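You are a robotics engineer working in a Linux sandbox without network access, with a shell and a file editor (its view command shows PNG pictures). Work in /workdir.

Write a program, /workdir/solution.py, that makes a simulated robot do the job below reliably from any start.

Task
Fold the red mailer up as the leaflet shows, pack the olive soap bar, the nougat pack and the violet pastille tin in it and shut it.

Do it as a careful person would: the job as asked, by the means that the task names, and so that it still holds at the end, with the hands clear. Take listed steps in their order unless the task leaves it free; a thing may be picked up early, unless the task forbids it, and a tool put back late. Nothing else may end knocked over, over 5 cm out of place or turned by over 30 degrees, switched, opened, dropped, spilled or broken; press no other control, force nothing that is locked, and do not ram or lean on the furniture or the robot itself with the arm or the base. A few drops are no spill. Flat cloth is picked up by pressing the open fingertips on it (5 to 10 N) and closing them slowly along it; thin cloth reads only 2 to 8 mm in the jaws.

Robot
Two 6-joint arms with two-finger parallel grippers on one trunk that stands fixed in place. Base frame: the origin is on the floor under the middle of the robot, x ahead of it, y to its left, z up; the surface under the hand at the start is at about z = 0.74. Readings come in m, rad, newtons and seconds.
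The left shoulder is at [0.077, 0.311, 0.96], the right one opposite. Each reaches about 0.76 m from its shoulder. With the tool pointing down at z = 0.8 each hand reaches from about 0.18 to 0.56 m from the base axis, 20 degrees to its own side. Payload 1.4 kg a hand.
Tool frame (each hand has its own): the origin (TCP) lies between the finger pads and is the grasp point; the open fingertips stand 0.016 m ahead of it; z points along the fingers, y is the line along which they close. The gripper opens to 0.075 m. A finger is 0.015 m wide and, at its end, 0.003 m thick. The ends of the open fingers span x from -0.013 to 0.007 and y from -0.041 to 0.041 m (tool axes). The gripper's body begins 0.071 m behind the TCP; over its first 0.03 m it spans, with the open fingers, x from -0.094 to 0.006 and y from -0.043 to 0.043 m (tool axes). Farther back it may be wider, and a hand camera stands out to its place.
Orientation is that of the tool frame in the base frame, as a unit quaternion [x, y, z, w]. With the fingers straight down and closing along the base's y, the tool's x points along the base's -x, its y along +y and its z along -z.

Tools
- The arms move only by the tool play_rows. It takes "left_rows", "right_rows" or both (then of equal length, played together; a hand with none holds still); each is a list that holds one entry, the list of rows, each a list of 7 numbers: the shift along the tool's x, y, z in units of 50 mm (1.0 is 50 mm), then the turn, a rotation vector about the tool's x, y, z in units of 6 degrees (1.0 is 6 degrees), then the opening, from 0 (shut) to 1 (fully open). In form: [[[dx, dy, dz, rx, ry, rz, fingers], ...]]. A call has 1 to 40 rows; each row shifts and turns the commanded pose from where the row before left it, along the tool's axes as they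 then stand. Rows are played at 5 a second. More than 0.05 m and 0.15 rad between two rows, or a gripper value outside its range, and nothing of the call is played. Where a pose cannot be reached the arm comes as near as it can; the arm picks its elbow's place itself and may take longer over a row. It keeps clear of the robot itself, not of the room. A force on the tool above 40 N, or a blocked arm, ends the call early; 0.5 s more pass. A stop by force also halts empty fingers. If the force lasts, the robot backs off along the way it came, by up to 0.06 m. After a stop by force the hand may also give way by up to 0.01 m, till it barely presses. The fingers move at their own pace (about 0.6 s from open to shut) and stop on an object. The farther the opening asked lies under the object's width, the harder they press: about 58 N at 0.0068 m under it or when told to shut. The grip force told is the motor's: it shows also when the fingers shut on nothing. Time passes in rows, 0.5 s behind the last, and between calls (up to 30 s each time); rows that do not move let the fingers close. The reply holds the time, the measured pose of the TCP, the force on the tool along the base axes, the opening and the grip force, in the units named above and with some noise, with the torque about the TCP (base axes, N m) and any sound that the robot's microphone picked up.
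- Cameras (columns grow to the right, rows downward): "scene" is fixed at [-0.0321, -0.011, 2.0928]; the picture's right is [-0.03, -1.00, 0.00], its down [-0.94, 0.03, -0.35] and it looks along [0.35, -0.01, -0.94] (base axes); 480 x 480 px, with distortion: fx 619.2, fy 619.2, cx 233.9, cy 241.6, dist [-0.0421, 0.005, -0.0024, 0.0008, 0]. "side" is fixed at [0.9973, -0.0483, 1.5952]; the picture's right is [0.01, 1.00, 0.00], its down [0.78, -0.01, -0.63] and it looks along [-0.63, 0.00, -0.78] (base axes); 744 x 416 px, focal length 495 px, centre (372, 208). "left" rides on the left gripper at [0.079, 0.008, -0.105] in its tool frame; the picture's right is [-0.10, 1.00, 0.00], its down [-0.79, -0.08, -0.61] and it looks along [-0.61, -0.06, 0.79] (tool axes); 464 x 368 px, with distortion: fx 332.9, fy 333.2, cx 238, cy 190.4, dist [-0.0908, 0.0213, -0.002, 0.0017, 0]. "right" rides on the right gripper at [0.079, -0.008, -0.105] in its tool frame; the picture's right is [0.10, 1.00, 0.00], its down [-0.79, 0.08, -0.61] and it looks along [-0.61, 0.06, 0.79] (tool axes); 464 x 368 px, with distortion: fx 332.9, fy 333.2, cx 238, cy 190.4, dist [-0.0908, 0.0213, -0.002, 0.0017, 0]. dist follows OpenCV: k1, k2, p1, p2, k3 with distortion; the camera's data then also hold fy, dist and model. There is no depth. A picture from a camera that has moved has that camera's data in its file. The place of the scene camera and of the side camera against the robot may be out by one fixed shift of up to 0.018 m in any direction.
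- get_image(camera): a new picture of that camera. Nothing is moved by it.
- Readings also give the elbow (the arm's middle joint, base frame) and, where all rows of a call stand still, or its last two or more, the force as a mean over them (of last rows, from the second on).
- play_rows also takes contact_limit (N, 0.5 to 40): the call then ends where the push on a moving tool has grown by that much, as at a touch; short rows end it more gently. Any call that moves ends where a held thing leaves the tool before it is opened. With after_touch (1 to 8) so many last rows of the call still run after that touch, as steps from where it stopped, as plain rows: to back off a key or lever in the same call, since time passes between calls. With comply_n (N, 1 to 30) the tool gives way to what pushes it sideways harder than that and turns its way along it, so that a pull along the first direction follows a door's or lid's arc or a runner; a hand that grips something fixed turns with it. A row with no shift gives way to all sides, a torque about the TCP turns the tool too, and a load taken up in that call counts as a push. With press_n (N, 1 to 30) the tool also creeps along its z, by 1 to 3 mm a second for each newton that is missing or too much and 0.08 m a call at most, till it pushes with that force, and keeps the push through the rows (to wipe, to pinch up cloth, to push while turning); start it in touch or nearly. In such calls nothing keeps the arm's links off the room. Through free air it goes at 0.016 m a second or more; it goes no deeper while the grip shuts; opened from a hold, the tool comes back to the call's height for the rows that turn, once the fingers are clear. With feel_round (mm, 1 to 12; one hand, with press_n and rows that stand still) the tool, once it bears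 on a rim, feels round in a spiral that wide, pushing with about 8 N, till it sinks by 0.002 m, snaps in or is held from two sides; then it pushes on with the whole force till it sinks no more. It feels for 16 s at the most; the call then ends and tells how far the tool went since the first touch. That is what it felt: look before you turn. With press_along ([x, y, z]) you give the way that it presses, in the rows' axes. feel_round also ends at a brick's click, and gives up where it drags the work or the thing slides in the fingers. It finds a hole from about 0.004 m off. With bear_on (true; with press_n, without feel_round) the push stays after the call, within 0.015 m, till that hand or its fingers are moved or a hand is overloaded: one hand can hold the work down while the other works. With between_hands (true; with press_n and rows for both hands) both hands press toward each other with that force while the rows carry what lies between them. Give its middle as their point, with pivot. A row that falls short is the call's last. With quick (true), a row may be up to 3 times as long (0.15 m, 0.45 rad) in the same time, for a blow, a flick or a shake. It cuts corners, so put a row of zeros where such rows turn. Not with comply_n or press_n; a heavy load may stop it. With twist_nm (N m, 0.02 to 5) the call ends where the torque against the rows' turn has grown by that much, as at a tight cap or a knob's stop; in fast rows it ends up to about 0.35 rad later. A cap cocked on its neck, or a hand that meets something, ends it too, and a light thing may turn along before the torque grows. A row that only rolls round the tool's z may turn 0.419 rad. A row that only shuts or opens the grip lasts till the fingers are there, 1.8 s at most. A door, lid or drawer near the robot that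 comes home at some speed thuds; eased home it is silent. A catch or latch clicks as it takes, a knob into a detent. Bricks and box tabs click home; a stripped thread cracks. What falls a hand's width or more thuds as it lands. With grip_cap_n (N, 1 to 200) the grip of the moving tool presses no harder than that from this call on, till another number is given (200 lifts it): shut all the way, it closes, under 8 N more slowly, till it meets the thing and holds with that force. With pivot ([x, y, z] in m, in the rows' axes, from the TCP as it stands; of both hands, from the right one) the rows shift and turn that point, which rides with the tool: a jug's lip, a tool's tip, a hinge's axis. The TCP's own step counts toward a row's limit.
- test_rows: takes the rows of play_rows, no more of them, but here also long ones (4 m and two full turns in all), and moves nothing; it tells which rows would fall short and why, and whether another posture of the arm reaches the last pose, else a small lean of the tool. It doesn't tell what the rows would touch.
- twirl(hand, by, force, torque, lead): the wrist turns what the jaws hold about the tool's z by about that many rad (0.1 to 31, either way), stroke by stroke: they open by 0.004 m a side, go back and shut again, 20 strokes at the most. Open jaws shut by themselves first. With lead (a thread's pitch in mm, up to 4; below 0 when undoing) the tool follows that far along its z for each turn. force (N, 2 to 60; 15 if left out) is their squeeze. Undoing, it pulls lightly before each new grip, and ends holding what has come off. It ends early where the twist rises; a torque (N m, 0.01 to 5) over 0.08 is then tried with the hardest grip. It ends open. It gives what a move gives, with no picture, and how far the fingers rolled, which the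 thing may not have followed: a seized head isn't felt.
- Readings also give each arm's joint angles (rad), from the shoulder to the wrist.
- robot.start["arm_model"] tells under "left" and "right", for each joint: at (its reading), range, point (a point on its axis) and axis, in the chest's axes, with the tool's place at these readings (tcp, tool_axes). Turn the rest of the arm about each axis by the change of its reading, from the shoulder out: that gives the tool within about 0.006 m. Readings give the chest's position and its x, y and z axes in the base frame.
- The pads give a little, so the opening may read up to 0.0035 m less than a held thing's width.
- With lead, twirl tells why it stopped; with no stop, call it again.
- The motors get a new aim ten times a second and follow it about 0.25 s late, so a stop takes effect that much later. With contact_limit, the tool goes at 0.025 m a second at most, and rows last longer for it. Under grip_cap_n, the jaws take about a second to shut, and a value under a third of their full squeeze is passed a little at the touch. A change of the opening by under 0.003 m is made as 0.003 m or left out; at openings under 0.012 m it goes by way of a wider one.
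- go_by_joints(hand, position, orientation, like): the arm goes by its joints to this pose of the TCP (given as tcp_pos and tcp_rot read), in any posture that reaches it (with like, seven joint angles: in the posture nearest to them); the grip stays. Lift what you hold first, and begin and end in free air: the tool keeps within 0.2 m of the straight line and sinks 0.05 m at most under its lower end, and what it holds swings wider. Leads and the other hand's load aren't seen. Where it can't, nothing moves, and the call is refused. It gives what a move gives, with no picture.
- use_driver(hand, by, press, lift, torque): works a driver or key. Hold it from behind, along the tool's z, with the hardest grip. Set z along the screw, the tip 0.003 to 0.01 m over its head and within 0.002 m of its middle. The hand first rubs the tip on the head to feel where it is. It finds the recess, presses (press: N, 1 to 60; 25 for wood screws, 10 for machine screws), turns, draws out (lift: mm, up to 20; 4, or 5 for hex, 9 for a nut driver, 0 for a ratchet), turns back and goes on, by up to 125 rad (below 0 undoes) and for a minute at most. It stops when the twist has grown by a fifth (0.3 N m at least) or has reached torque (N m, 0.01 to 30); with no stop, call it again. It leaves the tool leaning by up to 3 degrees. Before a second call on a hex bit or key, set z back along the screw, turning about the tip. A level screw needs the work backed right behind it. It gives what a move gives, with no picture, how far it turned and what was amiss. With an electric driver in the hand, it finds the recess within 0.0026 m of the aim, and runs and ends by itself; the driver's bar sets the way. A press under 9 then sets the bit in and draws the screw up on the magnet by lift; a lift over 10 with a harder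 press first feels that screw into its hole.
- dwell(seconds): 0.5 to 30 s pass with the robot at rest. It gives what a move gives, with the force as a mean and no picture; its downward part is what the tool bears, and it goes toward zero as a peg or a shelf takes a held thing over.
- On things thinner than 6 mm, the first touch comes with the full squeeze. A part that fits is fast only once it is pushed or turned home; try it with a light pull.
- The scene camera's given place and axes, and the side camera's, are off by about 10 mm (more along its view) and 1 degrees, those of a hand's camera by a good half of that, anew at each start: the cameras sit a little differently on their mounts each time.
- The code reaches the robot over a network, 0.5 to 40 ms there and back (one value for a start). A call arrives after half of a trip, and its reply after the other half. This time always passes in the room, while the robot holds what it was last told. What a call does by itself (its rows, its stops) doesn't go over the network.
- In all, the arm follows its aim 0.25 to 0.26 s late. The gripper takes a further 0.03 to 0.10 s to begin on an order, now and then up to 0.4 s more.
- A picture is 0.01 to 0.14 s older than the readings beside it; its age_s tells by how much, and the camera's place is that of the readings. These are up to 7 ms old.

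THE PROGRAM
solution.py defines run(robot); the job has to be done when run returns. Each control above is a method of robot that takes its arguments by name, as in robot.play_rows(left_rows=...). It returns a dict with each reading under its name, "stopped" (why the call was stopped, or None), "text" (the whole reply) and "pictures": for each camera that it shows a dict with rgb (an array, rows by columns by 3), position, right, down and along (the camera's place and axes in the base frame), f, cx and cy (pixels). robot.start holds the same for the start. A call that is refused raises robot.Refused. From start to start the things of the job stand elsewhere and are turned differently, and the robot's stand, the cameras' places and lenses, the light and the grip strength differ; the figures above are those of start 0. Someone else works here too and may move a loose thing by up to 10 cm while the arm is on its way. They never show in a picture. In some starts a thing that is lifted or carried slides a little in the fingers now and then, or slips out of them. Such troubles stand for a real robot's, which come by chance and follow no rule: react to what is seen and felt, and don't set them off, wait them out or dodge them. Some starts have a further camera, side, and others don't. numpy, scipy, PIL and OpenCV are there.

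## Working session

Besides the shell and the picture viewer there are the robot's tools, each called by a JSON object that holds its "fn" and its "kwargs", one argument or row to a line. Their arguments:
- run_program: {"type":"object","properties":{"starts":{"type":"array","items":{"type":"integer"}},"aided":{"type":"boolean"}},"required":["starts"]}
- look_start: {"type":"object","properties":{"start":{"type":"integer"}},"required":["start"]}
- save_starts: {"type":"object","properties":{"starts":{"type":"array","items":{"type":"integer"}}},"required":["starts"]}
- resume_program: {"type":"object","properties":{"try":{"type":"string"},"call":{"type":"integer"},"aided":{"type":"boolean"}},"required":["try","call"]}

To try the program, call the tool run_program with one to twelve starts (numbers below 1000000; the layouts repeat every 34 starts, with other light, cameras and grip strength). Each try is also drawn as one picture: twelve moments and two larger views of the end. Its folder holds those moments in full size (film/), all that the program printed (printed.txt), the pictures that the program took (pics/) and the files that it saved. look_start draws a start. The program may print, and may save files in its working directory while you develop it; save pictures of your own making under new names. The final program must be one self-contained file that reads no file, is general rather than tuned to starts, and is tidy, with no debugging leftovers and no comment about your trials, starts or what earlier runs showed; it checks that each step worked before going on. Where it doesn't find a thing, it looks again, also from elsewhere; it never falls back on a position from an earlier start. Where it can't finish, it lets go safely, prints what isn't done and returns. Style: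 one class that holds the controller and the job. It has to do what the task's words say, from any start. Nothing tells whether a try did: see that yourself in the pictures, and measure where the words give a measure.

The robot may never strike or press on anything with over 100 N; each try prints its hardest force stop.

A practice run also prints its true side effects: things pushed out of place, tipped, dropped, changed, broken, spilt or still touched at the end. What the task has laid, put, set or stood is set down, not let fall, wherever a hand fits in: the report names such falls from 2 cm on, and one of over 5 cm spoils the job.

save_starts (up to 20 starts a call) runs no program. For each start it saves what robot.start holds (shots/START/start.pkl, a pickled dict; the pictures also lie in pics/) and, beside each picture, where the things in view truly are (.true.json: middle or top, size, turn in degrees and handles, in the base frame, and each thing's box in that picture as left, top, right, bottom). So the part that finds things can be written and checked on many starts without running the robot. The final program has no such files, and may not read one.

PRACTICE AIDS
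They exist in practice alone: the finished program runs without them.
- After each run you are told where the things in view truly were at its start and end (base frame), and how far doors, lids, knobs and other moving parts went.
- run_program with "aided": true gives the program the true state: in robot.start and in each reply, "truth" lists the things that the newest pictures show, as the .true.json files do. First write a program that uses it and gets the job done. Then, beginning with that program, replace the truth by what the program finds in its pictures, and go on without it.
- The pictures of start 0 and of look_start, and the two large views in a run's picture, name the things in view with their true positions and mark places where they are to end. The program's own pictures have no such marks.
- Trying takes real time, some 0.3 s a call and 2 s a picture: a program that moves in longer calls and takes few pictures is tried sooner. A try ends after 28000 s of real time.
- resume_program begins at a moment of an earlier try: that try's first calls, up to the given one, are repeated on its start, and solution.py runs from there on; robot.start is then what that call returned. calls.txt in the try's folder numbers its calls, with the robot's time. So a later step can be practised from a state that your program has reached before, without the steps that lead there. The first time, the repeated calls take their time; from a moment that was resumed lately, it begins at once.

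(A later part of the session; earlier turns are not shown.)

```bash
cd /workdir; cat src/00_head.py src/10_arm.py src/15_hand.py
```

```text
"""Folds the red mailer as its leaflet shows, packs the three goods into it and shuts it.

Places on the mailer are given in its own frame: a runs from the middle of the floor toward the lid, b to the left,
z up from the table. Angles are in degrees unless they are joint angles.
"""
import itertools
import re

import cv2
import numpy as np
from scipy.ndimage import map_coordinates
from scipy.optimize import least_squares
from scipy.spatial.transform import Rotation

TABLE = 0.74
CARD = 0.003
SIDE = {'left': 1.0, 'right': -1.0}
OTHER = {'left': 'right', 'right': 'left'}

# The arm: joint ranges, link masses (kg), the motors' stiffness (N m per rad), and how far each joint gives under load
# unseen by its motor (rad per N m).
JOINT_LOW = np.array([-2.583, -1.536, 0.035, -1.536, 0.035, -2.059])
JOINT_HIGH = np.array([3.019, 2.059, 3.054, 1.536, 3.107, 2.059])
LINK_MASS = np.array([1.2, 1.0, 0.4, 0.8])
JOINT_STIFFNESS = np.array([55.0, 78.0, 54.0, 14.0, 11.5, 11.5])
JOINT_GIVE = np.radians([0.0, 0.06, 0.1, 0.35, 0.0, 0.0])
TOOL_DOWN = np.diag([-1.0, 1.0, -1.0])
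TIP = np.array([0.001, 0.0, 0.016])
WRIST_TO_TIP = np.array([0.044, 0.0, 0.1663]) + TIP
JAW = 0.075
FREE = np.zeros(3)
UP = np.array([0.0, 0.0, 1.0])


def turn(axis, degrees):
    """Rotation matrix about an axis, given as 'x', 'y', 'z' or a unit vector."""
    axis = np.eye(3)['xyz'.index(axis)] if isinstance(axis, str) else np.asarray(axis, float)
    return cv2.Rodrigues(axis * np.radians(degrees))[0]


def spin(vector):
    """Rotation matrix of a rotation vector."""
    return cv2.Rodrigues(np.asarray(vector, float))[0]


def spin_of(matrix):
    """Rotation vector of a rotation matrix."""
    return Rotation.from_matrix(matrix).as_rotvec()


def wrap(degrees, period=360.0):
    return (degrees + period / 2) % period - period / 2


def cutting_pattern():
    """Each panel's parent, the way (a, b) it points from its crease, the crease's place and its outline, in metres."""
    def whole(half):
        return half + [(a, -b) for a, b in reversed(half) if b]

    notch = [(-106.6, 0), (-108.3, 6), (-112.6, 9.6), (-117.2, 10.5)]
    panels = {
        'floor': (None, (-1, 0), -54, whole([(-54, 93.3), (54, 93.3)])),
        'front': ('floor', (-1, 0), 54, whole(notch + [(-117.2, 90), (-54, 90)])),
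        'back': ('floor', (1, 0), 54, whole([(54, 90), (117, 90)])),
        'lid': ('back', (1, 0), 117, whole([(117, 82), (221.6, 82)])),
        'flap': ('lid', (1, 0), 221.6,
                 whole([(221.6, 77.7), (259, 77.7), (270, 74.2), (277.3, 65.6), (279.5, 56.4)])),
    }
    ear = [(56.8, 90), (56.8, 136), (61, 140.1), (99.3, 140.1), (113.6, 114.8), (115.2, 90)]
    halves = {
        'front ear': ('front', 90, [(-a, b) for a, b in ear]),
        'back ear': ('back', 90, ear),
        'outer': ('floor', 93.3, [(-55.8, 93.3), (-55.8, 157.5), (55.8, 157.5), (55.8, 93.3)]),
        'top': ('{} outer', 156.3, [(-51.8, 156.3), (-51.6, 163), (51.6, 163), (51.8, 156.3)]),
        'inner': ('{} top', 163, [(-51.6, 163), (-48.5, 223.8), (48.5, 223.8), (51.6, 163)]),
        'wing': ('lid', 82, [(118.3, 82), (119.7, 90), (124.8, 101), (134, 113.2), (148, 125.8), (164.2, 136.3),
                             (197, 136.3), (216, 82)]),
    }
    for (side, sign), (name, (parent, crease, outline)) in itertools.product(SIDE.items(), halves.items()):
        panels[f'{side} {name}'] = (parent.format(side), (0, sign), crease, [(a, sign * b) for a, b in outline])
    return {name: (parent, np.array([*way, 0.0]), crease / 1000, np.array([(a, b, 0.0) for a, b in outline]) / 1000)
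            for name, (parent, way, crease, outline) in panels.items()}


PANELS = cutting_pattern()


class Unfinished(Exception):
    """A step of the job could not be made to work."""


class MailerJob:
    def __init__(self, robot):
        self.robot = robot
        self.reading = robot.start
        self.offset = {hand: np.zeros(6) for hand in SIDE}
        self.base = {hand: (np.zeros(3), np.eye(3)) for hand in SIDE}
        self.sent = {hand: self.read_pose(hand) for hand in SIDE}
        self.trim = {hand: np.zeros(3) for hand in SIDE}
        self.goal = {hand: (*self.pose(hand), self.width(hand) / JAW, FREE) for hand in SIDE}
        self.sounds = []
        self.mount = {}
        for name, picture in robot.start['pictures'].items():
            place, axes = self.stated_pose(picture)
            tip, tool = self.read_pose(name) if name in SIDE else (np.zeros(3), np.eye(3))
            self.mount[name] = (tool.T @ (place - tip), tool.T @ axes)
        self.fixed = [name for name in self.mount if name not in SIDE]
        self.box = np.zeros(3)
        self.fold = dict.fromkeys(PANELS, 0.0)
        self.rim = self.rim_points()

    # ------------------------------------------------------------------ the arms' geometry

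    @staticmethod
    def forward(hand, joints):
        """Fingertip, tool axes and the places of shoulder, elbow and both wrist joints at these joint angles."""
        s = SIDE[hand]
        axes = spin([0, 0, -s * joints[0]])
        shoulder = np.array([0.06, 0.3 * s, 0.96]) + axes @ [0.02, 0, 0]
        axes = axes @ spin([0, joints[1], 0])
        elbow = shoulder + axes @ [0, 0, 0.264]
        axes = axes @ spin([0, joints[2] - np.pi / 2, 0])
        knuckle = elbow + axes @ [0.245, 0, 0.06]
        axes = axes @ spin([0, joints[3] - np.pi / 2, 0])
        wrist = knuckle + axes @ [0, 0, -0.074]
        axes = axes @ spin([s * (joints[4] - np.pi / 2), 0, 0]) @ spin([0, 0, s * joints[5]]) @ TOOL_DOWN
        return wrist + axes @ WRIST_TO_TIP, axes, np.array([shoulder, elbow, knuckle, wrist])

    @staticmethod
    def inverse(hand, tip, axes):
        """Joint angles for a pose, and what is left of the arm's stretch (m; below zero: out of reach)."""
        s = SIDE[hand]
        wrist = tip - axes @ WRIST_TO_TIP - [0.06, 0.3 * s, 0.96]
        swing = np.arctan2(wrist[1], wrist[0])
        rest = spin([0, 0, -swing]) @ axes @ TOOL_DOWN
        pitch = np.arctan2(rest[0, 2], rest[2, 2])
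        lean = -np.arcsin(np.clip(rest[1, 2], -1, 1))
        roll = np.arctan2(rest[1, 0], rest[1, 1])
        out = np.hypot(wrist[0], wrist[1]) - 0.02 + 0.074 * np.sin(pitch)
        up = wrist[2] + 0.074 * np.cos(pitch)
        upper, lower, span = 0.264, np.hypot(0.245, 0.06), np.hypot(out, up)
        bend = np.arccos(np.clip((span ** 2 - upper ** 2 - lower ** 2) / (2 * upper * lower), -1, 1))
        lift = np.arctan2(out, up) - np.arctan2(lower * np.sin(bend), upper + lower * np.cos(bend))
        elbow = bend + np.arctan2(0.06, 0.245)
        joints = np.array([-s * swing, lift, elbow, pitch + np.pi - lift - elbow, np.pi / 2 + s * lean, s * roll])
        return joints, upper + lower - span

    def sag(self, hand, joints):
        """How far the links hang beyond their motors under their own weight."""
        _, axes, chain = self.forward(hand, joints)
        centres = np.vstack([(chain[:-1] + chain[1:]) / 2, chain[3] + axes @ [0.01, 0, 0.06]])
        outward = spin([0, 0, -SIDE[hand] * joints[0]])[:, 0]
        torque = [9.81 * LINK_MASS[i:] @ ((centres[i:] - chain[i]) @ outward) for i in range(3)]
        return JOINT_GIVE * [0, *torque, 0, 0]

    def read_joints(self, hand):
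        return np.delete(self.reading[f'{hand}_joint angles'], 2)

    def read_pose(self, hand):
        """The fingertip's pose as the motors tell it."""
        return self.forward(hand, self.read_joints(hand))[:2]

    def true_pose(self, hand, joints):
        """The fingertip's true pose at these angles of the motors."""
        tip, axes, _ = self.forward(hand, joints + self.offset[hand] + self.sag(hand, joints))
        shift, tilt = self.base[hand]
        return shift + tilt @ tip, tilt @ axes

    def pose(self, hand):
        return self.true_pose(hand, self.read_joints(hand))

    def motor_joints(self, hand, tip, axes):
        """The motors' angles that bring the fingertip truly to a pose, and the least room (rad) to any limit."""
        shift, tilt = self.base[hand]
        joints, stretch = self.inverse(hand, tilt.T @ (tip - shift), tilt.T @ axes)
        joints = joints - self.offset[hand] - self.sag(hand, joints)
        elbow_room = joints[2] - np.arctan2(0.06, 0.245) - 0.2 if stretch > 0 else -0.2 + 10 * stretch
        return joints, min((joints - JOINT_LOW).min(), (JOINT_HIGH - joints).min(), elbow_room)

    # ------------------------------------------------------------------ moving

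    def take(self, reply):
        if 'left_tcp_pos' in reply:
            self.reading = reply
        self.sounds += re.findall(r'(?im)^.*(?:click|thud).*$', reply['text'])
        return reply

    def force(self, hand):
        return np.array(self.reading[f'{hand}_ft_force'])

    def width(self, hand):
        return self.reading[f'{hand}_grip_width']

    def wait(self, seconds):
        self.take(self.robot.dwell(seconds=seconds))

    def command(self, hand, tip, axes, force):
        """The pose to ask of the soft motors so that the fingertip truly comes to this one and pushes with a force."""
        joints = self.motor_joints(hand, tip + self.trim[hand], axes)[0]
        if np.any(force):
            tip = self.forward(hand, joints)[0]
            torque = np.array([(self.forward(hand, joints + 1e-5 * unit)[0] - tip) @ force for unit in np.eye(6)]) / 1e-5
            joints = joints + torque * (1 / JOINT_STIFFNESS + JOINT_GIVE)
        return self.forward(hand, joints)[:2]

    def play(self, paths, **options):
        """Plays a list of poses (tip, axes, opening, force) for each hand, one a row. False if it stopped early."""
        count = max(map(len, paths.values()))
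        pace = 3 if options.get('quick') else 1
        rows = {hand: [] for hand in paths}
        for index in range(count):
            steps = {}
            for hand, path in paths.items():
                self.goal[hand] = tip, axes, _, force = (*path[min(index, len(path) - 1)], FREE)[:4]
                (was_tip, was_axes), (tip, axes) = self.sent[hand], self.command(hand, tip, axes, force)
                steps[hand] = (was_axes.T @ (tip - axes @ TIP - was_tip + was_axes @ TIP), spin_of(was_axes.T @ axes))
                self.sent[hand] = (tip, axes)
            parts = 1 + int(max(max(np.linalg.norm(shift) / 0.048, np.linalg.norm(rotation) / 0.145)
                                for shift, rotation in steps.values()) / pace)
            for hand, (shift, rotation) in steps.items():
                rows[hand] += [[*(spin(-rotation * part / parts) @ shift / parts / 0.05).tolist(),
                                *(np.degrees(rotation) / parts / 6).tolist(), float(np.clip(self.goal[hand][2], 0, 1))]
                               for part in range(parts)]
        for first in range(0, len(rows[hand]), 40):
            reply = self.take(self.robot.play_rows(**{f'{hand}_rows': [rows[hand][first:first + 40]] for hand in rows},
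                                                   **options))
            if reply['stopped'] or 'out of reach' in reply['text']:
                for hand in rows:
                    self.sent[hand] = self.read_pose(hand)
                    self.goal[hand] = (*self.pose(hand), self.goal[hand][2], FREE)
                return False
        return True

    def line(self, hand, way, step=0.02, swing=6.0):
        """Poses along straight lines through the way's poses; None, or a part left out, keeps what was."""
        tip, axes, opening, force = self.goal[hand]
        path = []
        for pose in way:
            to_tip, to_axes, to_opening, to_force = (
                old if new is None else new for old, new in itertools.zip_longest((tip, axes, opening, force), pose))
            rotation = spin_of(axes.T @ to_axes)
            count = int(np.ceil(max(np.linalg.norm(to_tip - tip) / step, np.linalg.norm(to_force - force) / 4,
                                    np.degrees(np.linalg.norm(rotation)) / swing, 1) - 1e-6))
            path += [(tip + (to_tip - tip) * t, axes @ spin(rotation * t), opening + (to_opening - opening) * t,
                      force + (to_force - force) * t) for t in np.arange(1, count + 1) / count]
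            tip, axes, opening, force = np.array(to_tip, float), to_axes, to_opening, np.array(to_force, float)
        return path

    def move(self, hand, *way, step=0.02, **options):
        return self.play({hand: self.line(hand, way, step)}, **options)

    def shift(self, hand, by, step=0.02):
        """Eases off any force and moves the hand straight."""
        return self.move(hand, (None, None, None, FREE), (self.goal[hand][0] + by,), step=step)

    def grip(self, hand, opening, **options):
        tip, axes, _, force = self.goal[hand]
        return self.play({hand: [(tip, axes, opening, force)] * 2}, **options)

    def sweep(self, hand, start, end):
        """Poses between two, evenly in the joints, so that no joint passes its limit on the way."""
        first, last = (self.motor_joints(hand, *pose[:2])[0] for pose in (start, end))
        poses = [self.true_pose(hand, first + (last - first) * t) for t in np.linspace(0, 1, 21)]
        pace = max(max(np.linalg.norm(b[0] - a[0]) / 0.04, np.linalg.norm(spin_of(a[1].T @ b[1])) / 0.13)
                   for a, b in zip(poses, poses[1:]))
        return [(*self.true_pose(hand, first + (last - first) * t), start[2] + (end[2] - start[2]) * t)
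                for t in np.linspace(0, 1, int(20 * pace) + 2)[1:]]

    def settle(self, hand, within=0.0012):
        """In free air: trims the command till the hand has truly come to its goal."""
        for _ in range(3):
            miss = self.goal[hand][0] - self.pose(hand)[0]
            if np.linalg.norm(miss) < within or np.linalg.norm(miss) > 0.025:
                return
            self.trim[hand] = np.clip(self.trim[hand] + miss, -0.015, 0.015)
            self.play({hand: [self.goal[hand]]})

    def park(self, *hands):
        self.play({hand: self.sweep(hand, self.goal[hand],
                                    (np.array([0.25, 0.44 * SIDE[hand], 0.97]), TOOL_DOWN, 1.0))
                   for hand in hands})

    def travel(self, hand, pose, height=0.13, approach=0.03):
        """Up to a clear height, across on the hand's own side, and down to a pose."""
        tip, axes, opening, _ = self.goal[hand]
        raised = (np.array([tip[0], tip[1], max(tip[2], TABLE + height)]), axes, opening, FREE)
        over = np.array([pose[0][0], pose[0][1], max(pose[0][2], TABLE + height)])
        beside = (over + [0, SIDE[hand] * min(0.1, np.linalg.norm(over - raised[0]) / 2), 0], *pose[1:3], FREE)
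        path = self.line(hand, [(None, None, None, FREE), raised], approach) + self.sweep(hand, raised, beside)
        self.goal[hand] = beside
        return self.play({hand: path + self.line(hand, [(over,), pose], approach)})

    def aim(self, yaw=0.0, pitch=0.0, roll=0.0):
        """Tool axes as lean gives them, in the mailer's frame."""
        return self.lean(yaw + self.box[2], pitch, roll)

    # ------------------------------------------------------------------ the hand's shape

    @staticmethod
    def finger_points(opening):
        """Points on both fingers, in tool axes from between the tips."""
        back = np.arange(0, 0.0661, 0.003)
        wide = np.interp(back, [0, 0.03, 0.048, 0.06, 0.066], [0.015, 0.036, 0.055, 0.075, 0.098])
        thick = np.interp(back, [0, 0.025, 0.05, 0.066], [0.0025, 0.007, 0.014, 0.021])
        return np.array([(0.005 - w * i, side * (opening * JAW / 2 + t * j), -s)
                         for s, w, t in zip(back, wide, thick) for i in np.linspace(0, 1, 5) for j in (0, 1)
                         for side in (-1, 1)])

    @staticmethod
    def body_points():
        """Points on the gripper's body, the wrist and the camera's arm, in tool axes from between the tips."""
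        block = itertools.product(np.linspace(-0.095, 0.005, 7), np.linspace(-0.043, 0.043, 6), (-0.075, -0.1, -0.117))
        ring = [(np.cos(t), np.sin(t)) for t in np.arange(8) * np.pi / 4]
        wrist = [(-0.045 + 0.033 * c, 0.033 * s, -z) for c, s in ring for z in (0.135, 0.16, 0.185, 0.21)]
        arm = [(x, 0.02 * c, -0.135 + 0.02 * s) for c, s in ring for x in (0.0, 0.025, 0.05, 0.075, 0.1)]
        return np.array([*block, *wrist, *arm])
```

```bash
cd /workdir; cat src/40_fold.py; cat dev/x10.py; cat dev/harness.py
```

```text
    # ------------------------------------------------------------------ strokes

    def crease(self, panel, angle):
        """A panel's rotation and shift, as frames gives them, were it folded to this angle."""
        return self.frames(fold={**self.fold, panel: angle})[panel]

    @staticmethod
    def between(keys, steps):
        """Values from key to key, no step in any column larger than the one given for it."""
        keys = np.array(keys, float)
        values = [keys[0]] if len(keys) == 1 else []
        for key, following in zip(keys, keys[1:]):
            count = int(np.ceil((np.abs(following - key) / steps).max() - 1e-6))
            values += list(np.linspace(key, following, max(count, 1) + 1)[1:])
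        return values

    def stroke(self, panel, edge, yaw, *keys):
        """Poses in which the pad of the outer finger takes a panel round by a point (a, b) of its edge.

        The tool's yaw is about the one given. Each key gives: the panel's angle, how far the fingertip's leading
        corner reaches past the edge, the push toward the crease, the jaws' opening, and the tool's skew against
        the edge, its pitch, and its roll toward the crease."""
        inward = -PANELS[panel][1]
        sense = inward @ turn('z', yaw)[:, 1]
        path = []
        for angle, bite, push, opening, skew, pitch, roll in self.between(keys, [4, 0.005, 3, 0.15, 7.5, 7.5, 7.5]):
            frame, origin = self.crease(panel, angle)
            axes = self.aim(yaw + sense * skew, pitch, sense * roll)
            corner = origin + frame @ [*edge, 0] + bite * self.aim(yaw, 0, sense * roll)[:, 2]
            across = axes[:, 1] * np.sign(axes[:, 1] @ frame @ (inward + UP))
            path.append((corner + 0.01 * axes[:, 0] + opening * JAW / 2 * across, axes, opening, push * frame @ inward))
        return path

    def shove(self, panel, *keys):
        """Poses in which the shut fingers push a panel round from outside.

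        Each key gives: the panel's angle, the spot (a, b) of the pattern that the tips are at, and the tool's yaw,
        pitch and roll."""
        family = [panel]
        for name, (parent, *_) in PANELS.items():
            if parent in family and abs(self.fold[name]) < 15:
                family.append(name)
        outlines = [PANELS[name][3][:, :2].astype('f') for name in family]
        path = []
        for angle, a, b, *lean in self.between(keys, [4, 0.012, 0.012, 7, 7, 7]):
            frame, origin = self.crease(panel, angle)
            axes = self.aim(*lean)
            points = self.finger_points(0.0) @ axes.T @ frame + [a, b, 0]
            points = points[np.argsort(-points[:, 2])]
            depth = next((point[2] for point in points if any(
                cv2.pointPolygonTest(outline, point[:2].tolist(), True) > -0.001 for outline in outlines)), 0.0)
            path.append((origin + frame @ [a, b, -depth - CARD / 2], axes, 0.0))
        return path

    def pin(self, hand, a, b, axes, opening=0.0, force=16.0, height=0.13):
        """Presses the fingertips on the card."""
        self.travel(hand, (self.at(a, b, 0.015), axes, opening), height)
        self.settle(hand, 0.003)
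        self.move(hand, (self.at(a, b, CARD),), (None, None, None, -force * UP), step=0.006)

    def get_under(self, hand, panel, edge, yaw, push=5.5):
        """Gets a finger under the edge of a flat panel while the other hand pins the blank.

        Friction lifts the edge a little on one corner of the pad; then the pad turns its other corner under it.
        Gives the last key of that stroke."""
        holder = OTHER[hand]
        way, crease = PANELS[panel][1:3]
        inward = turn('z', self.box[2]) @ -way
        raised = np.degrees(0.024 / (way[:2] @ edge - crease))
        tilt = (0.55, 18, -2, 12)
        tip, axes, opening, _ = self.stroke(panel, edge, yaw, (0, 0.0015, 0, *tilt))[0]
        self.travel(hand, (tip + 0.008 * (UP - inward), axes, opening), height=0.04)
        self.settle(hand)
        self.move(hand, (tip - 0.008 * inward, None, None, -5 * UP), (tip, None, None, 2 * inward - 5 * UP), step=0.004)
        pressing = self.goal[holder][3][2] * UP
        self.play({hand: self.line(hand, [(None, None, None, push * inward - 4 * UP)]),
                   holder: self.line(holder, [(None, None, None, pressing - push / 3 * inward)])})
        last = (raised, 0, push, 0.45, -4, 42, 38)
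        self.play({hand: self.stroke(panel, edge, yaw, (0, 0.0015, push, *tilt), (raised / 2, 0, push, *tilt),
                                     (raised, 0, push, 0.55, 18, 14, 12), (raised, 0, push, 0.55, 18, 42, 12), last)})
        return last

    def carry(self, hand, panel, *keys):
        """Poses in which a hand that pinches a panel moves the mailer.

        Each key gives: the mailer's pose, the floor's tilt, the panel's angle and the push down on the table."""
        frame, origin = self.frames()[panel]
        tip, axes, opening, force = self.goal[hand]
        tip, axes = frame.T @ (tip - origin), frame.T @ axes
        start = (*self.box, self.fold['floor'], self.fold[panel], -force[2])
        path = []
        for *box, self.fold['floor'], self.fold[panel], press in self.between([start, *keys], [0.012, 0.012, 4, 4, 4, 2]):
            self.box = np.array(box)
            frame, origin = self.frames()[panel]
            path.append((origin + frame @ tip, frame @ axes, opening, -press * UP))
        return path

    def depth_in_blank(self, points):
        """How far inside the flat blank's outline points (a, b) lie."""
        cell, half = 0.002, 150
        shape = np.zeros((2 * half + 1,) * 2, 'u1')
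        for _, _, _, outline in PANELS.values():
            cv2.fillPoly(shape, [np.round(outline[:, :2] / cell + half).astype('i')], 1)
        shape = cv2.morphologyEx(shape, cv2.MORPH_CLOSE, np.ones((3, 3), 'u1'))
        return self.sample(cv2.distanceTransform(shape, cv2.DIST_L2, 5), points / cell + half) * cell

    def drag(self, *boxes):
        """Slides the flat blank through these poses, under the fingertips of both hands."""
        boxes = [self.box, *boxes]
        grid = np.array(list(itertools.product(np.arange(-0.1, 0.26, 0.01), np.arange(-0.21, 0.211, 0.01))))
        grid = grid[self.depth_in_blank(grid) > 0.018]
        tracks = np.array([box[:2] + grid @ turn('z', box[2])[:2, :2].T for box in boxes])
        middle = np.mean([box[:2] + turn('z', box[2])[:2, 0] * 0.05 for box in boxes], axis=0)
        spots, leans = {}, {}
        for hand, s in SIDE.items():
            wish = np.array([np.clip(middle[0], 0.36, 0.46), middle[1] + 0.12 * s])
            cost = np.linalg.norm(tracks - wish, axis=2).max(axis=0) + (tracks[..., 0].min(axis=0) < self.edge + 0.02)
            spots[hand] = np.array([*grid[cost.argmin()], CARD])
            leans[hand] = self.lean(-25 * s, 20, -8 * s)
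            self.travel(hand, (self.at(*spots[hand]) + 0.012 * UP, leans[hand], 0.0), height=0.05)
            self.settle(hand, 0.003)
        self.play({hand: self.line(hand, [(self.at(*spots[hand]),), (None, None, None, -5 * UP)], 0.006)
                   for hand in SIDE})
        paths = {hand: [] for hand in SIDE}
        for self.box in self.between(boxes, [0.01, 0.01, 3]):
            for hand, path in paths.items():
                way = self.at(*spots[hand]) - (path or [self.goal[hand]])[-1][0]
                path.append((self.at(*spots[hand]), leans[hand], 0.0, 3.5 * way / (np.linalg.norm(way) + 1e-6) - 5 * UP))
        self.play(paths)
        for _ in range(2):
            lags = {hand: (self.goal[hand][0] - self.pose(hand)[0]) * [1, 1, 0] for hand in SIDE}
            if not 0.006 < max(map(np.linalg.norm, lags.values())) < 0.04:
                break
            self.play({hand: self.line(hand, [(None, None, None, self.goal[hand][3] + 200 * lag)])
                       for hand, lag in lags.items()})
        self.play({hand: self.line(hand, [(None, None, None, FREE), (self.goal[hand][0] + 0.03 * UP,)])
                   for hand in SIDE})
def front(J,H=-105):
    h,o='left','right'; E=(-.1172,.055)
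    J.pin(o,.13,.05,J.aim(45,25,10),height=.03)
    k=J.get_under(h,'floor',E,90); J.st('under',h)
    J.play({h:J.stroke('floor',E,90,k,(20,.003,3,.45,0,43,42),(35,.012,1,.35,0,43,45),(48,.02,0,.3,0,43,42),(48,.02,0,0,0,43,42)),o:J.line(o,[(None,None,None,-16*UP)])})
    J.fold.update(floor=48,back=48); J.wait(5); J.st('pinch',h); J.ang()
    J.shift(o,.06*UP); J.park(o); J.fold['back']=22
    x,y,H0=J.box
    J.play({h:J.carry(h,'front',(x,y,H0,5,55,0),(x,y,H0,0,65,3),(x,y,H0,0,90,2),(x,y,H,0,90,1),(x,y,H,0,100,3),(x,y,H,0,144,3))}); J.st('over',h); J.ang(); J.look('side')
    J.wait(8); J.ang()
    J.play({h:J.carry(h,'front',(x,y,H,0,86,1),(x,y,-75,0,86,1))}); J.grip(h,.4); J.shift(h,-.05*J.goal[h][1][:,2]); J.park(h); sync(J); J.ang('released')
def turn_box(J,h,yaw,b,to):
    f,og=J.frames()['front']; R=turn('z',J.box[2])@turn('y',J.fold['front']-90)@J.lean(yaw); p=og+f@[-.09,b,0]
    J.travel(h,(p-.045*R[:,2],R,.4),height=.11); J.settle(h,.002); J.move(h,(p,),(None,None,0.)); J.grip(h,0.); J.st('pinch',h)
    J.play({h:J.carry(h,'front',(*to,0,J.fold['front'],1))}); J.st('turned',h); J.grip(h,.4); J.shift(h,-.05*J.goal[h][1][:,2]); J.park(h); sync(J); J.ang('turned')
def back(J,yaw=10,roll=68):
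    h,o='right','left'; t=J.fold['back']
    J.pin(o,0,.19,J.aim(0,15,0),.6,force=12)
    K=[(t-6,.18,-.18,yaw,0,roll),(t-6,.18,-.11,yaw,0,roll),(90,.18,-.07,yaw,0,roll-8),(144,.17,-.06,yaw,0,42)]
    J.travel(h,J.shove('back',K[0])[0],height=.08); J.settle(h,.003); J.st('at',h)
    for i in range(3):
        J.play({h:J.shove('back',*K[i:i+2])}); J.st('lid%d'%i,h); J.look('side'); J.ang()
    J.wait(8); J.play({h:J.shove('back',K[3],(72,.18,-.08,yaw,0,roll-8),(72,.18,-.19,yaw,0,roll-8))}); J.fold['back']=86; J.park(h); J.shift(o,.08*UP); J.park(o); sync(J); J.ang('back')
def experiment(J):
    sync(J); front(J); J.mark('front')
    turn_box(J,'right',90,-.045,(.39,-.04,-20)); J.mark('turned')
    back(J); J.mark('back')


# ======================= dev harness =======================
import pickle, time, os, traceback
def f3(a): return '['+' '.join('%.4g'%(round(float(x),4)) for x in np.ravel(a))+']'
ABBR={'front wall':'front','back wall':'back','tuck flap':'flap','lid':'lid'}
for _s in SIDE:
    for _a,_b in (('front ear','front ear'),('back ear','back ear'),('outer wall','outer'),('wall top','top'),('inner wall','inner'),('lid wing','wing')): ABBR[_s+' '+_a]=_s+' '+_b
SHORT={n:(''.join(w[0] for w in n.split()).upper() if ' ' in n else n) for n in PANELS}
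class Counting:
    def __init__(s,robot,job,n0): s.r=robot; s.n=n0; s.start=robot.start; s.job=job
    def __getattr__(s,k):
        f=getattr(s.r,k)
        if k=='Refused': return f
        def g(**kw):
            s.n+=1; return f(**kw)
        return g
class Dev(MailerJob):
    def __init__(self,robot,state=None):
        self.logf=open('log.txt','w'); self.T={}; self.fresh=set(); self.states={}; self.views=[]; self.recs=[]
        super().__init__(Counting(robot,self,0))
        if state:
            self.__dict__.update(state['d']); self.robot.n=state['n']; self.goal={h:(*g,FREE)[:4] for h,g in self.goal.items()}
        self.take(robot.start)
    def log(self,*a):
        self.logf.write('#%d '%self.robot.n+' '.join(f3(x) if isinstance(x,(np.ndarray,list)) else '%.4g'%x if isinstance(x,float) else str(x) for x in a)+'\n'); self.logf.flush()
    def take(self,r):
        k=len(self.sounds); super().take(r); self.fresh=set()
        for t in r.get('truth') or []:
            n=t['name'].replace('red mailer ',''); n=ABBR.get(n,n); self.T[n]=t; self.fresh.add(n)
        if 'left_tcp_pos' in r: self.recs.append((self.robot.n,{h:(self.inverse(h,*self.sent[h])[0],self.read_joints(h),self.force(h),np.array(r[h+'_torque'])) for h in SIDE}))
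        for s in self.sounds[k:]: self.log('   SOUND',s)
        if r.get('stopped') or 'out of reach' in r['text']:
            self.log('   STOP',(r.get('stopped') or '')[:110],re.findall(r'(\w+) hand out of reach.*?\((row.*?)\)',r['text']).__str__()); self.stops=getattr(self,'stops',0)+1
            if self.stops>getattr(self,'max_stops',1): raise Unfinished('dev: stopped')
        return r
    def command(self,hand,tip,axes,force):
        j,m=self.motor_joints(hand,tip,axes)
        if m<0 and self.robot.n!=getattr(self,'_un',0): self._un=self.robot.n; self.log('   UNREACH',hand,tip,m,j)
        return super().command(hand,tip,axes,FREE if hasattr(self,'dry') else force)
    def look(self,name):
        v=super().look(name); self.views.append(dict(n=self.robot.n,name=name,pic={k:v[k] for k in v if k not in('light','red_green','green_blue','red','wood')},box=self.box.copy(),fold=dict(self.fold),T=dict(self.T),fresh=set(self.fresh),poses={h:(self.read_joints(h),self.pose(h),self.width(h)) for h in SIDE})); return v
    def mark(self,tag):
        self.states[tag]=pickle.loads(pickle.dumps(dict(n=self.robot.n,d={k:v for k,v in self.__dict__.items() if k not in('robot','logf','states','views','recs','reading','rim')})))
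        pickle.dump(self.states,open('states.pkl','wb')); self.log('MARK',tag)
    def save(self): pickle.dump(self.views,open('views.pkl','wb')); pickle.dump(self.recs,open('recs.pkl','wb'))
    def local(self,p): return turn('z',-self.box[2])@(p-self.at(0,0,0))
    def st(self,tag,h):
        p,R=self.pose(h); self.log(tag,h[0],'at',np.round(self.local(p)*1000,1),'err',np.round(turn('z',-self.box[2])@(p-self.goal[h][0])*1000,1),'F',np.round(turn('z',-self.box[2])@self.force(h),0),'w',self.width(h)*1000)
    def true_box(self):
        m=self.T['red mailer']; return np.array([*m['centre'][:2],wrap(m['yaw']+90)])
    def ang(self,tag=''):
        if 'red mailer' not in self.T: return
        m=self.T['red mailer']
        self.log('  =',tag,'M',m['centre'],wrap(m['yaw']+90),'t%g'%m['tilt']+('' if 'red mailer' in self.fresh else '?'),' '.join(SHORT[k]+'=%.0f'%t['now']+('' if k in self.fresh else '?') for k,t in sorted(self.T.items()) if k in SHORT and abs(t['now'])>.9))
def sync(J,folds=True):
    if hasattr(J,'dry'): return
    J.look('scene'); J.box=J.true_box()
    for k in J.fold:
        if folds and k in J.fresh and k!='floor': J.fold[k]=J.T[k]['now']
def run(robot):
    J=Dev(robot,STATE)
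    try: experiment(J)
    except Unfinished as e: J.log('UNFINISHED',e)
    except Exception: J.log(traceback.format_exc()[-700:])
    J.save()
```

```bash
cd /workdir; cat src/20_see.py src/30_cal.py; cat dev/fake.py; cat tmp/d.py; cat dev/mk.py; cat dev/lg
```

```text
    # ------------------------------------------------------------------ the mailer's model

    @staticmethod
    def rim_points():
        """For each panel, points along its outline with the way out of the panel at each."""
        rim = {}
        for name, (_, _, _, outline) in PANELS.items():
            sense = np.sign(cv2.contourArea(outline[:, :2].astype('f'), oriented=True))
            points, ways = [], []
            for a, b in zip(outline, np.roll(outline, -1, axis=0)):
                length = np.linalg.norm(b - a)
                count = max(1, int(length / 0.004) - 1)
                points += [a + (b - a) * (i + 1) / (count + 1) for i in range(count)]
                ways += [sense * np.cross(b - a, [0, 0, 1]) / length] * count
            rim[name] = (np.array(points), np.array(ways))
        return rim

    def frames(self, box=None, fold=None):
        """For each panel, the rotation and shift that take points of the flat pattern to where they are.

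        The floor's own angle is its tilt about the back crease."""
        box = self.box if box is None else box
        fold = fold or self.fold
        frames = {}
        for name, (parent, way, crease, _) in PANELS.items():
            if parent is None:
                axes, origin = turn('z', box[2]), np.array([box[0], box[1], TABLE + CARD / 2])
            else:
                axes, origin = frames[parent]
            bend = turn([way[1], -way[0], 0], fold[name])
            frames[name] = (axes @ bend, origin + axes @ (crease * (way - bend @ way)))
        return frames

    def at(self, a, b, z):
        """A place of the mailer's frame in the base frame."""
        return np.array([self.box[0], self.box[1], TABLE]) + turn('z', self.box[2]) @ [a, b, z]

    # ------------------------------------------------------------------ pictures

    @staticmethod
    def stated_pose(picture):
        u, _, v = np.linalg.svd(np.array([picture['right'], picture['down'], picture['along']]).T)
        return np.array(picture['position']), u @ v

    def view(self, name, picture):
        """A picture with its camera's true pose and its colours as log ratios, which shade hardly changes."""
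        light = cv2.GaussianBlur(picture['rgb'].astype('f'), (0, 0), 0.6) + 4
        red_green, green_blue = np.log(light[..., 0] / light[..., 1]), np.log(light[..., 1] / light[..., 2])
        view = dict(picture, name=name, light=light, red_green=red_green, green_blue=green_blue,
                    red=(red_green > 0.56) & (red_green - green_blue > 0.3) & (green_blue > -0.2),
                    wood=(red_green > 0.08) & (red_green < 0.5) & (green_blue > np.maximum(0.24, red_green - 0.03)),
                    joints=self.read_joints(name) if name in SIDE else None)
        self.place_camera(view)
        return view

    def place_camera(self, view):
        name = view['name']
        tip, tool = self.true_pose(name, view['joints']) if name in SIDE else (np.zeros(3), np.eye(3))
        view['place'], view['axes'] = tip + tool @ self.mount[name][0], tool @ self.mount[name][1]

    def look(self, name):
        return self.view(name, self.take(self.robot.get_image(camera=name))['pictures'][name])

    @staticmethod
    def project(view, points, pose=None):
        """Pixels of points; those behind the camera or far to its side come out well off the picture."""
        place, axes = pose or (view['place'], view['axes'])
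        seen = (points - place) @ axes
        depth = np.maximum(seen[..., 2], 0.005)
        x, y = np.clip(seen[..., 0] / depth, -5, 5), np.clip(seen[..., 1] / depth, -5, 5)
        k1, k2, p1, p2, k3 = view.get('dist', np.zeros(5))
        r2 = np.minimum(x * x + y * y, 1.5)
        radial = 1 + r2 * (k1 + r2 * (k2 + r2 * k3))
        x, y = x * radial + 2 * p1 * x * y + p2 * (r2 + 2 * x * x), y * radial + p1 * (r2 + 2 * y * y) + 2 * p2 * x * y
        return np.stack([view['f'] * x + view['cx'], view.get('fy', view['f']) * y + view['cy']], axis=-1)

    @staticmethod
    def sample(image, pixels):
        return map_coordinates(image.astype('f', copy=False), [pixels[..., 1], pixels[..., 0]], order=1)

    def from_above(self, view, image, xs, ys, height=0.0):
        """An image of the view laid out on a level plane, rows along x and columns along y."""
        x, y = np.meshgrid(xs, ys, indexing='ij')
        return self.sample(image, self.project(view, np.stack([x, y, np.full_like(x, TABLE + height)], axis=-1)))

    def silhouette(self, view, frames):
        mask = np.zeros(view['red'].shape, 'u1')
        for name, (axes, origin) in frames.items():
            pixels = self.project(view, self.rim[name][0] @ axes.T + origin)
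            cv2.fillPoly(mask, [np.round(pixels * 8).astype('i')], 1, shift=3)
            cv2.fillPoly(mask, [np.round(self.project(view, PANELS[name][3] @ axes.T + origin) * 8).astype('i')], 1,
                         shift=3)
        return mask

    def edges(self, view, frames, reach):
        """Matches the model's outline with the nearest places, within reach pixels, where red gives way to table.

        Gives each match's panel, its point in the flat pattern, the pixel found and the edge's normal there."""
        names, flat, points, out = [], [], [], []
        for index, (name, (axes, origin)) in enumerate(frames.items()):
            rim, ways = self.rim[name]
            face = rim + [0, 0, np.sign((view['place'] - origin) @ axes[:, 2]) * CARD / 2]
            names.append(np.full(len(rim), index))
            flat.append(face)
            points.append(face @ axes.T + origin)
            out.append(np.stack([ways @ axes.T, np.cross(ways, [0, 0, 1]) @ axes.T], axis=1))
        names, flat, points, out = map(np.concatenate, (names, flat, points, out))
        pixels = self.project(view, points)
        across, along = (self.project(view, points + 0.001 * out[:, i]) - pixels for i in (0, 1))
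        normal = along[:, ::-1] * [1, -1] / (np.linalg.norm(along, axis=1)[:, None] + 1e-9)
        normal *= np.sign((normal * across).sum(axis=1))[:, None]
        mask = self.silhouette(view, frames)
        keep = ((pixels > 3) & (pixels < np.array(mask.shape[::-1]) - 4)).all(axis=1)
        keep &= (self.sample(mask, pixels + 3 * normal) < 0.3) & (self.sample(mask, pixels - 3 * normal) > 0.7)
        names, flat, pixels, normal = names[keep], flat[keep], pixels[keep], normal[keep]
        steps = np.arange(-reach - 4, reach + 4.1, 0.5)
        ray = pixels[:, None] + steps[None, :, None] * normal[:, None]
        shade, red, wood = (self.sample(view[key], ray) for key in ('red_green', 'red', 'wood'))
        drop = shade[:, 6:-10] - shade[:, 10:-6]
        score = drop * (red[:, 3:-13] > 0.5) * (np.maximum(wood[:, 12:-4], wood[:, 16:]) > 0.5)
        steps = steps[8:-8]
        best = np.clip((score * (1 - 0.3 * np.abs(steps) / reach)).argmax(axis=1), 1, len(steps) - 2)
        each = np.arange(len(best))
        low, peak, high = (drop[each, best + i] for i in (-1, 0, 1))
        distance = steps[best] + 0.5 * np.clip((low - high) / np.minimum(2 * (low - 2 * peak + high), -1e-6), -1, 1)
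        good = score[each, best] > 0.15
        return names[good], flat[good], (pixels + distance[:, None] * normal)[good], normal[good]

    def misfit(self, view, frames, matches, pose=None):
        """How many pixels each matched point of the model lies from its edge."""
        names, flat, pixels, normal = matches
        axes, origin = (np.array(part)[names] for part in zip(*frames.values()))
        points = np.einsum('nij,nj->ni', axes, flat) + origin
        return ((self.project(view, points, pose) - pixels) * normal).sum(axis=1)

    def find_blank(self, views):
        """Place and heading of the flat blank from scratch, and the share of it that shows red there."""
        cell, half = 0.004, 70
        xs, ys = np.arange(-0.1, 1.1, cell), np.arange(-0.8, 0.8, cell)
        evidence = np.mean([self.from_above(view, view['red'].astype('f') - view['wood'], xs, ys, CARD)
                            for view in views], axis=0).astype('f')
        best = (-np.inf, None)
        for heading in range(-180, 180, 4):
            shape = np.zeros((2 * half + 1,) * 2, 'u1')
            for _, _, _, outline in PANELS.values():
                corners = (outline @ turn('z', heading).T)[:, 1::-1] / cell + half
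                cv2.fillPoly(shape, [np.round(corners).astype('i')], 1)
            pattern = 2 * shape.astype('f') - cv2.dilate(shape, np.ones((13, 13), 'u1'))
            _, score, _, (j, i) = cv2.minMaxLoc(cv2.matchTemplate(evidence, pattern, cv2.TM_CCORR))
            if score > best[0]:
                best = (score, np.array([xs[i + half], ys[j + half], heading]),
                        evidence[i:i + 2 * half + 1, j:j + 2 * half + 1][shape > 0].mean())
        return best[1:]

    def fit_camera(self, view, reaches, slack):
        """Moves a view's camera, by about slack (m, rad), till the model fits; gives the fit's information matrix."""
        frames = self.frames()
        start = (view['place'], view['axes'])
        slack = np.repeat(slack, 3)
        change = np.zeros(6)

        def moved(change):
            return start[0] + change[:3], spin(change[3:]) @ start[1]

        for reach in reaches:
            matches = self.edges(view, frames, reach)
            noise = reach / 5
            change = least_squares(
                lambda x: np.r_[self.robust(self.misfit(view, frames, matches, moved(x)) / noise), x / slack],
                change, x_scale=slack).x
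            view['place'], view['axes'] = moved(change)
        error = self.misfit(view, frames, matches)
        slope = np.array([self.misfit(view, frames, matches, moved(change + 1e-6 * unit)) - error
                          for unit in np.eye(6)]) / 1e-6
        close = np.abs(error) < 1
        view['matched'], view['missed'] = close.sum(), (~close).sum()
        return slope[:, close] @ slope[:, close].T / 0.7 ** 2

    @staticmethod
    def robust(error):
        """Residuals whose squares grow only slowly for outliers."""
        return np.sign(error) * np.sqrt(np.log1p(error ** 2))

    # ------------------------------------------------------------------ calibrating on the flat blank

    @staticmethod
    def lean(yaw=0.0, pitch=0.0, roll=0.0):
        """Tool axes: at zero the fingers point down and close along y, with the camera toward the robot.

        Roll tips the pads so that the fingers point to the left; pitch points them away from the camera."""
        return turn('z', yaw) @ turn('x', roll) @ turn('y', -pitch) @ TOOL_DOWN

    def viewpoints(self, hand, count):
        """Poses as unlike each other as may be from which a hand's camera sees much of the blank."""
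        s = SIDE[hand]
        place, axes = self.mount[hand]
        rim = np.vstack([self.rim[name][0] @ frame.T + origin for name, (frame, origin) in self.frames().items()
                         if name not in ('floor', 'back', 'lid')])
        choices = []
        for yaw, (tilt, way), distance, a in itertools.product(
                range(-150, 61, 30), [(0, 0), (35, 0), (35, -50), (35, -100), (55, -100), (35, 60)],
                (0.22, 0.27, 0.32), (-0.02, 0.08)):
            tool = turn([np.sin(np.radians(s * way)), -np.cos(np.radians(way)), 0], tilt) @ self.lean(s * yaw)
            gaze = tool @ [-0.42, 0, 0.91]
            camera = self.at(a, 0, 0) - distance * gaze
            tip = camera - tool @ place
            joints, room = self.motor_joints(hand, tip, tool)
            seen = (rim - camera) @ tool @ axes
            x, y = seen[:, :2].T / np.maximum(seen[:, 2], 1e-3)
            shown = ((np.abs(x) < 0.65) & (y > -0.55) & (y < np.where(np.abs(x) < 0.2, 0.3, -0.05))).mean()
            if (room > 0.15 and gaze[2] < -0.6 and shown > 0.4 and tip[2] > TABLE + 0.09 and camera[0] > 0.22
                    and camera[2] > TABLE + 0.13 and 0.27 < tip[0] < 0.54 and s * tip[1] > -0.22):
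                choices.append((shown, joints, (tip, tool, 1.0)))
        chosen = [max(choices, key=lambda choice: choice[0])] if choices else []
        while 0 < len(chosen) < min(count, len(choices)):
            chosen.append(max(choices, key=lambda choice: choice[0] * min(
                np.linalg.norm((choice[1] - other[1]) * [1, 1, 1, 2, 2, 1]) for other in chosen)))
        route = chosen[:1]
        while len(route) < len(chosen):
            route.append(min((choice for choice in chosen if not any(choice is done for done in route)),
                             key=lambda choice: np.abs(choice[1] - route[-1][1]).max()))
        return [choice[2] for choice in route]

    def fingertips(self, views):
        """Pixels of the two open fingertips, where the pictures of one hand show them against colour."""
        colour = np.max([view['light'][..., 0] - view['light'][..., 2] for view in views], axis=0)
        grey = (colour < 0.45 * np.median(colour[:150])).astype('u1')
        found = []
        for y in (-0.039, 0.039):
            point = np.array([0.0045, y, 0.0])
            column, line = self.project(views[0], point, self.mount[views[0]['name']]).astype(int)
            window = cv2.morphologyEx(grey[line - 40:line + 50, column - 35:column + 35], cv2.MORPH_OPEN,
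                                      np.ones((3, 3), 'u1'))
            lines, columns = np.nonzero(window)
            if len(lines) > 100 and lines.min() > 2:
                found.append((point, np.array([columns[lines < lines.min() + 2].mean() + column - 35,
                                               lines.min() - 0.5 + line - 40])))
        return found

    def solve_calibration(self, shots, stated, tips):
        """Joint offsets, camera mounts and the blank's pose that best explain what the hands' cameras saw.

        A shot is a view, its camera's pose in the blank's frame and the whitener of that pose's error."""
        guess = self.box.copy()
        arm = np.r_[np.radians([0.6, 0.6, 0.6, 4, 1.5, 2.5]), [0.005] * 3, [0.007] * 3, [0.003] * 3, [0.008] * 2]
        slack = np.r_[arm, arm, 0.03, 0.03, 3]

        def apply(x):
            for hand, part in zip(SIDE, x[:-3].reshape(2, -1)):
                self.offset[hand] = part[:6]
                self.mount[hand] = (stated[hand][0] + part[6:9], spin(part[9:12]) @ stated[hand][1])
                # The readings are about right straight ahead of the shoulder, whatever the joints' offsets.
                ahead = np.array([0.35, 0.3 * SIDE[hand], 0.85])
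                tilt = spin([*part[15:], 0])
                tip = self.forward(hand, self.inverse(hand, ahead, TOOL_DOWN)[0] + part[:6])[0]
                self.base[hand] = (ahead + part[12:15] - tilt @ tip, tilt)
            self.box = guess + x[-3:]

        def errors(x):
            apply(x)
            heading, found = turn('z', self.box[2]), []
            for view, (place, axes), whitener in shots:
                self.place_camera(view)
                found.append(whitener @ np.r_[heading.T @ (view['place'] - self.at(0, 0, 0)) - place,
                                              spin_of(heading.T @ view['axes'] @ axes.T)])
            for view, point, pixel in tips:
                found.append((self.project(view, point, self.mount[view['name']]) - pixel) / 1.5)
            return np.concatenate(found)

        x = least_squares(lambda x: np.r_[errors(x), x / slack], np.zeros(len(slack)), x_scale=slack).x
        x = least_squares(lambda x: np.r_[3 * self.robust(errors(x) / 3), x / slack], x, x_scale=slack).x
        misfit = np.sqrt(np.mean(errors(x) ** 2))
        for hand in SIDE:
            self.goal[hand] = (*self.true_pose(hand, self.inverse(hand, *self.sent[hand])[0]), *self.goal[hand][2:])
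        return misfit

    def shot(self, view, rough):
        """A hand's view of the blank with the camera's pose against it, or None where too little of it shows."""
        if rough:
            seen, _ = self.find_blank([view])
            if abs(wrap(seen[2] - self.box[2])) < 15:
                back = turn('z', self.box[2] - seen[2])
                view['place'] = self.at(0, 0, 0) + back @ (view['place'] - [seen[0], seen[1], TABLE])
                view['axes'] = back @ view['axes']
        information = self.fit_camera(view, (30, 20, 12, 6, 3, 3), (0.015, 0.06))
        if view['matched'] < 60 or view['missed'] > 0.25 * view['matched']:
            return None
        heading = turn('z', self.box[2])
        both = np.kron(np.eye(2), heading)
        spread = both.T @ np.linalg.inv(information + np.eye(6)) @ both + np.diag([0.0007] * 3 + [0.002] * 3) ** 2
        return (view, (heading.T @ (view['place'] - self.at(0, 0, 0)), heading.T @ view['axes']),
                np.linalg.cholesky(np.linalg.inv(spread)).T)

    def calibrate(self):
        """Finds the blank, and on its known outline the true pose of both arms and of every camera."""
        stated = dict(self.mount)
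        self.park(*SIDE)
        fixed = [self.look(name) for name in self.fixed]
        self.box, _ = self.find_blank(fixed)
        shots, tips = [], []
        for hand in SIDE:
            views = []
            for pose in self.viewpoints(hand, 6):
                self.play({hand: self.sweep(hand, self.goal[hand], pose) + [pose] * 2})
                views.append(self.look(hand))
                shot = self.shot(views[-1], rough=not any(done[0]['name'] == hand for done in shots))
                if shot:
                    shots.append(shot)
                    self.solve_calibration(shots, stated, tips)
            tips += [(views[0], *tip) for tip in self.fingertips(views)]
            self.shift(hand, [0, 0, max(0.0, 0.92 - self.goal[hand][0][2])])
            self.park(hand)
        misfit = self.solve_calibration(shots, stated, tips)
        for view in fixed:
            self.fit_camera(view, (20, 12, 6, 3, 3), (0.012, 0.015))
            self.mount[view['name']] = (view['place'], view['axes'])
        return misfit, shots, tips

# offline check: runs job steps on an ideal kinematic robot and reports the least clearances (mm) since the last report
import sys,pickle,os,numpy as np
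sys.path.insert(0,'/workdir'); os.chdir('/workdir/tmp')
import solution as S
from solution import *
class Stub:
    class Refused(Exception): pass
    def __init__(s,st=6): s.start=dict(pickle.load(open(f'../shots/{st}/start.pkl','rb')),text='')
RAD=dict(fore=.04,knuck=.068,wrist=.053,body=.03,cam=.015,fing=.016)
def caps(h,q):
    p,R,ch=MailerJob.forward(h,q); T=lambda *v:p+R@v
    seg=dict(fore=(ch[1],ch[2]),knuck=(ch[2],ch[3]),wrist=(ch[3],T(-.045,0,-.09)),body=(T(-.075,0,-.09),T(-.015,0,-.09)),cam=(T(0,0,-.135),T(.08,0,-.125)),fing=(T(-.03,0,-.06),T(0,0,0)))
    return np.vstack([np.linspace(*seg[k],6) for k in RAD])
RR=np.repeat(list(RAD.values()),6); NM=np.repeat(list(RAD),6); BP=MailerJob.body_points()
PATHS={n:PANELS[n][3][:,:2].astype('f') for n in PANELS}
class Dry(Dev):
    dry=True; quiet=False; panels=True
    def __init__(s,box,fold={}):
        super().__init__(Stub()); s.box=np.array(box,float); s.fold.update(fold); s.worst={}; s.reports=[]; s.calls=0; s.rows=0
        s.goal={h:(np.array([.25,.44*SIDE[h],.97]),TOOL_DOWN,1.,FREE) for h in SIDE}
    def sag(s,h,j): return np.zeros(6)
    def pose(s,h): return s.goal[h][:2] if hasattr(s,'goal') else s.read_pose(h)
    def width(s,h): return max(s.goal[h][2]*JAW,getattr(s,'held',.0025)) if hasattr(s,'goal') else JAW
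    def m(s,k,v,note=''):
        if v<s.worst.get(k,(9,))[0]: s.worst[k]=(v,note)
    def check(s,moving):
        C={}
        for h in SIDE:
            tip,R,op,F=s.goal[h]; q,room=s.motor_joints(h,tip,R); qc,room2=s.motor_joints(h,*MailerJob.command(s,h,tip,R,F)); C[h]=caps(h,qc)
            if h not in moving: continue
            if np.any(F): room=min(room,room2)
            lim=np.minimum(q-JOINT_LOW,JOINT_HIGH-q); s.m('room_'+h[0],room/10,'j%d'%(lim.argmin()+1) if lim.min()<=room+.03 else 'far')
            for qq in (q,qc):
                p,A,ch=s.forward(h,qq); P=np.vstack([s.finger_points(op)[::5],BP])@A.T+p; box=lambda P:np.linalg.norm(np.maximum(np.abs(P-[0,0,.845])-[.16,.43,.027],0),axis=1).min()
                s.m('plat_'+h[0],min(box(P),box(np.linspace(ch[2],ch[3],3))-.045))
            arm=np.vstack([np.linspace(ch[1],ch[2],8),np.linspace(ch[0],ch[1],8)]); s.m('self_'+h[0],np.linalg.norm(P[-40:,None]-arm[None],axis=2).min()-.045)
            B=BP@R.T+tip; Fp=s.finger_points(op); Fp=Fp[Fp[:,2]<-.035]@R.T+tip; s.m('table_'+h[0],min(B[:,2].min(),Fp[:,2].min()+.005)-TABLE)
            if s.panels:
                for name,(ax,o) in s.frames().items():
                    if ax[2,2]>.995 and o[2]<.745: continue
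                    L=(B-o)@ax; L=L[np.abs(L[:,2])<.015]; lo,hi=PATHS[name].min(0)-.015,PATHS[name].max(0)+.015; L=L[((L[:,:2]>lo)&(L[:,:2]<hi)).all(1)]
                    if len(L): s.m('card_'+h[0],min(np.hypot(max(0,-cv2.pointPolygonTest(PATHS[name],(float(l[0]),float(l[1])),True)),l[2]) for l in L),SHORT[name])
        D=np.linalg.norm(C['left'][:,None]-C['right'][None],axis=2)-RR[:,None]-RR[None]; i,j=np.unravel_index(D.argmin(),D.shape); s.m('arms',D.min(),NM[i]+'/'+NM[j])
    def play(s,paths,**o):
        n=max(map(len,paths.values())); s.calls+=1; s.rows+=n
        for i in range(n):
            for h,p in paths.items(): s.goal[h]=(*p[min(i,len(p)-1)],FREE)[:4]
            if i%2==1 or i==n-1: s.check(paths)
        return True
    def st(s,tag='',*a):
        lim=dict(room=.008,plat=.015,self=.01,table=.008,card=.01,arms=.025)
        t=' '.join('%s=%.0f%s'%(k,v*1000,'('+n+')' if n else '') for k,(v,n) in s.worst.items() if v<lim[k.split('_')[0]]); s.worst={}
        if t: s.reports.append(tag.strip()+': '+t)
    ang=note=st
    def wait(s,t): pass
    def settle(s,*a,**k): pass
    def mark(s,t): pass
    def look(s,n): pass
    def log(s,*a): pass
    def track(s,*a,**k): return True
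def run(f,boxes,fold={}):
    for b in boxes:
        J=Dry(b,fold); f(J); J.st('end'); print(b,' | '.join(J.reports) or 'ok')
import sys; sys.path.insert(0,'/workdir/dev'); import fake,solution as S
P=[(x,y) for x in (.375,.435) for y in (-.05,.07)]
for H in (-105,-115): fake.run(lambda J:S.front(J,H),[[*p,-65] for p in P])
fake.run(lambda J:S.turn_box(J,'right',90,-.045,(*J.box[:2],-20)),[[*p,-75] for p in P],dict(front=86,back=22))
P=[(x,y) for x in (.375,.435) for y in (-.11,.05)]
for H in (-10,-20,-35): fake.run(S.back,[[*p,H] for p in P],dict(front=86,back=22))
#!/usr/bin/env python3
# mk.py EXP [RUN TAG]  -> solution.py = src + harness + dev/EXP.py, with the state marked TAG in RUN embedded
import sys,glob,pickle,base64,os
os.chdir('/workdir')
src=''.join(open(f).read() for f in sorted(glob.glob('src/*.py')))
if sys.argv[1]!='final':
    st='None'
    if len(sys.argv)>2:
        run=sorted(glob.glob('runs/*'+sys.argv[2]+'*'))[-1]; s=pickle.load(open(run+'/states.pkl','rb'))[sys.argv[3]]
        st='pickle.loads(__import__("base64").b64decode(%r))'%base64.b64encode(pickle.dumps(s)); print('resume',os.path.basename(run),'call',s['n'])
    src+=open('dev/harness.py').read()+'STATE='+st+'\n'+open('dev/'+sys.argv[1]+'.py').read()
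open('solution.py','w').write(src); compile(src,'solution.py','exec')
#!/bin/bash
cd /workdir; for d in $(ls -d runs/$(ls runs | tail -1 | cut -c1-3)*); do [ -n "$1" ] && [[ $d != *"$1" ]] && continue; echo "== $d"; sed 's/\[0\./[./g; s/ 0\./ ./g; s/-0\./-./g; s/  */ /g' $d/log.txt; done
```

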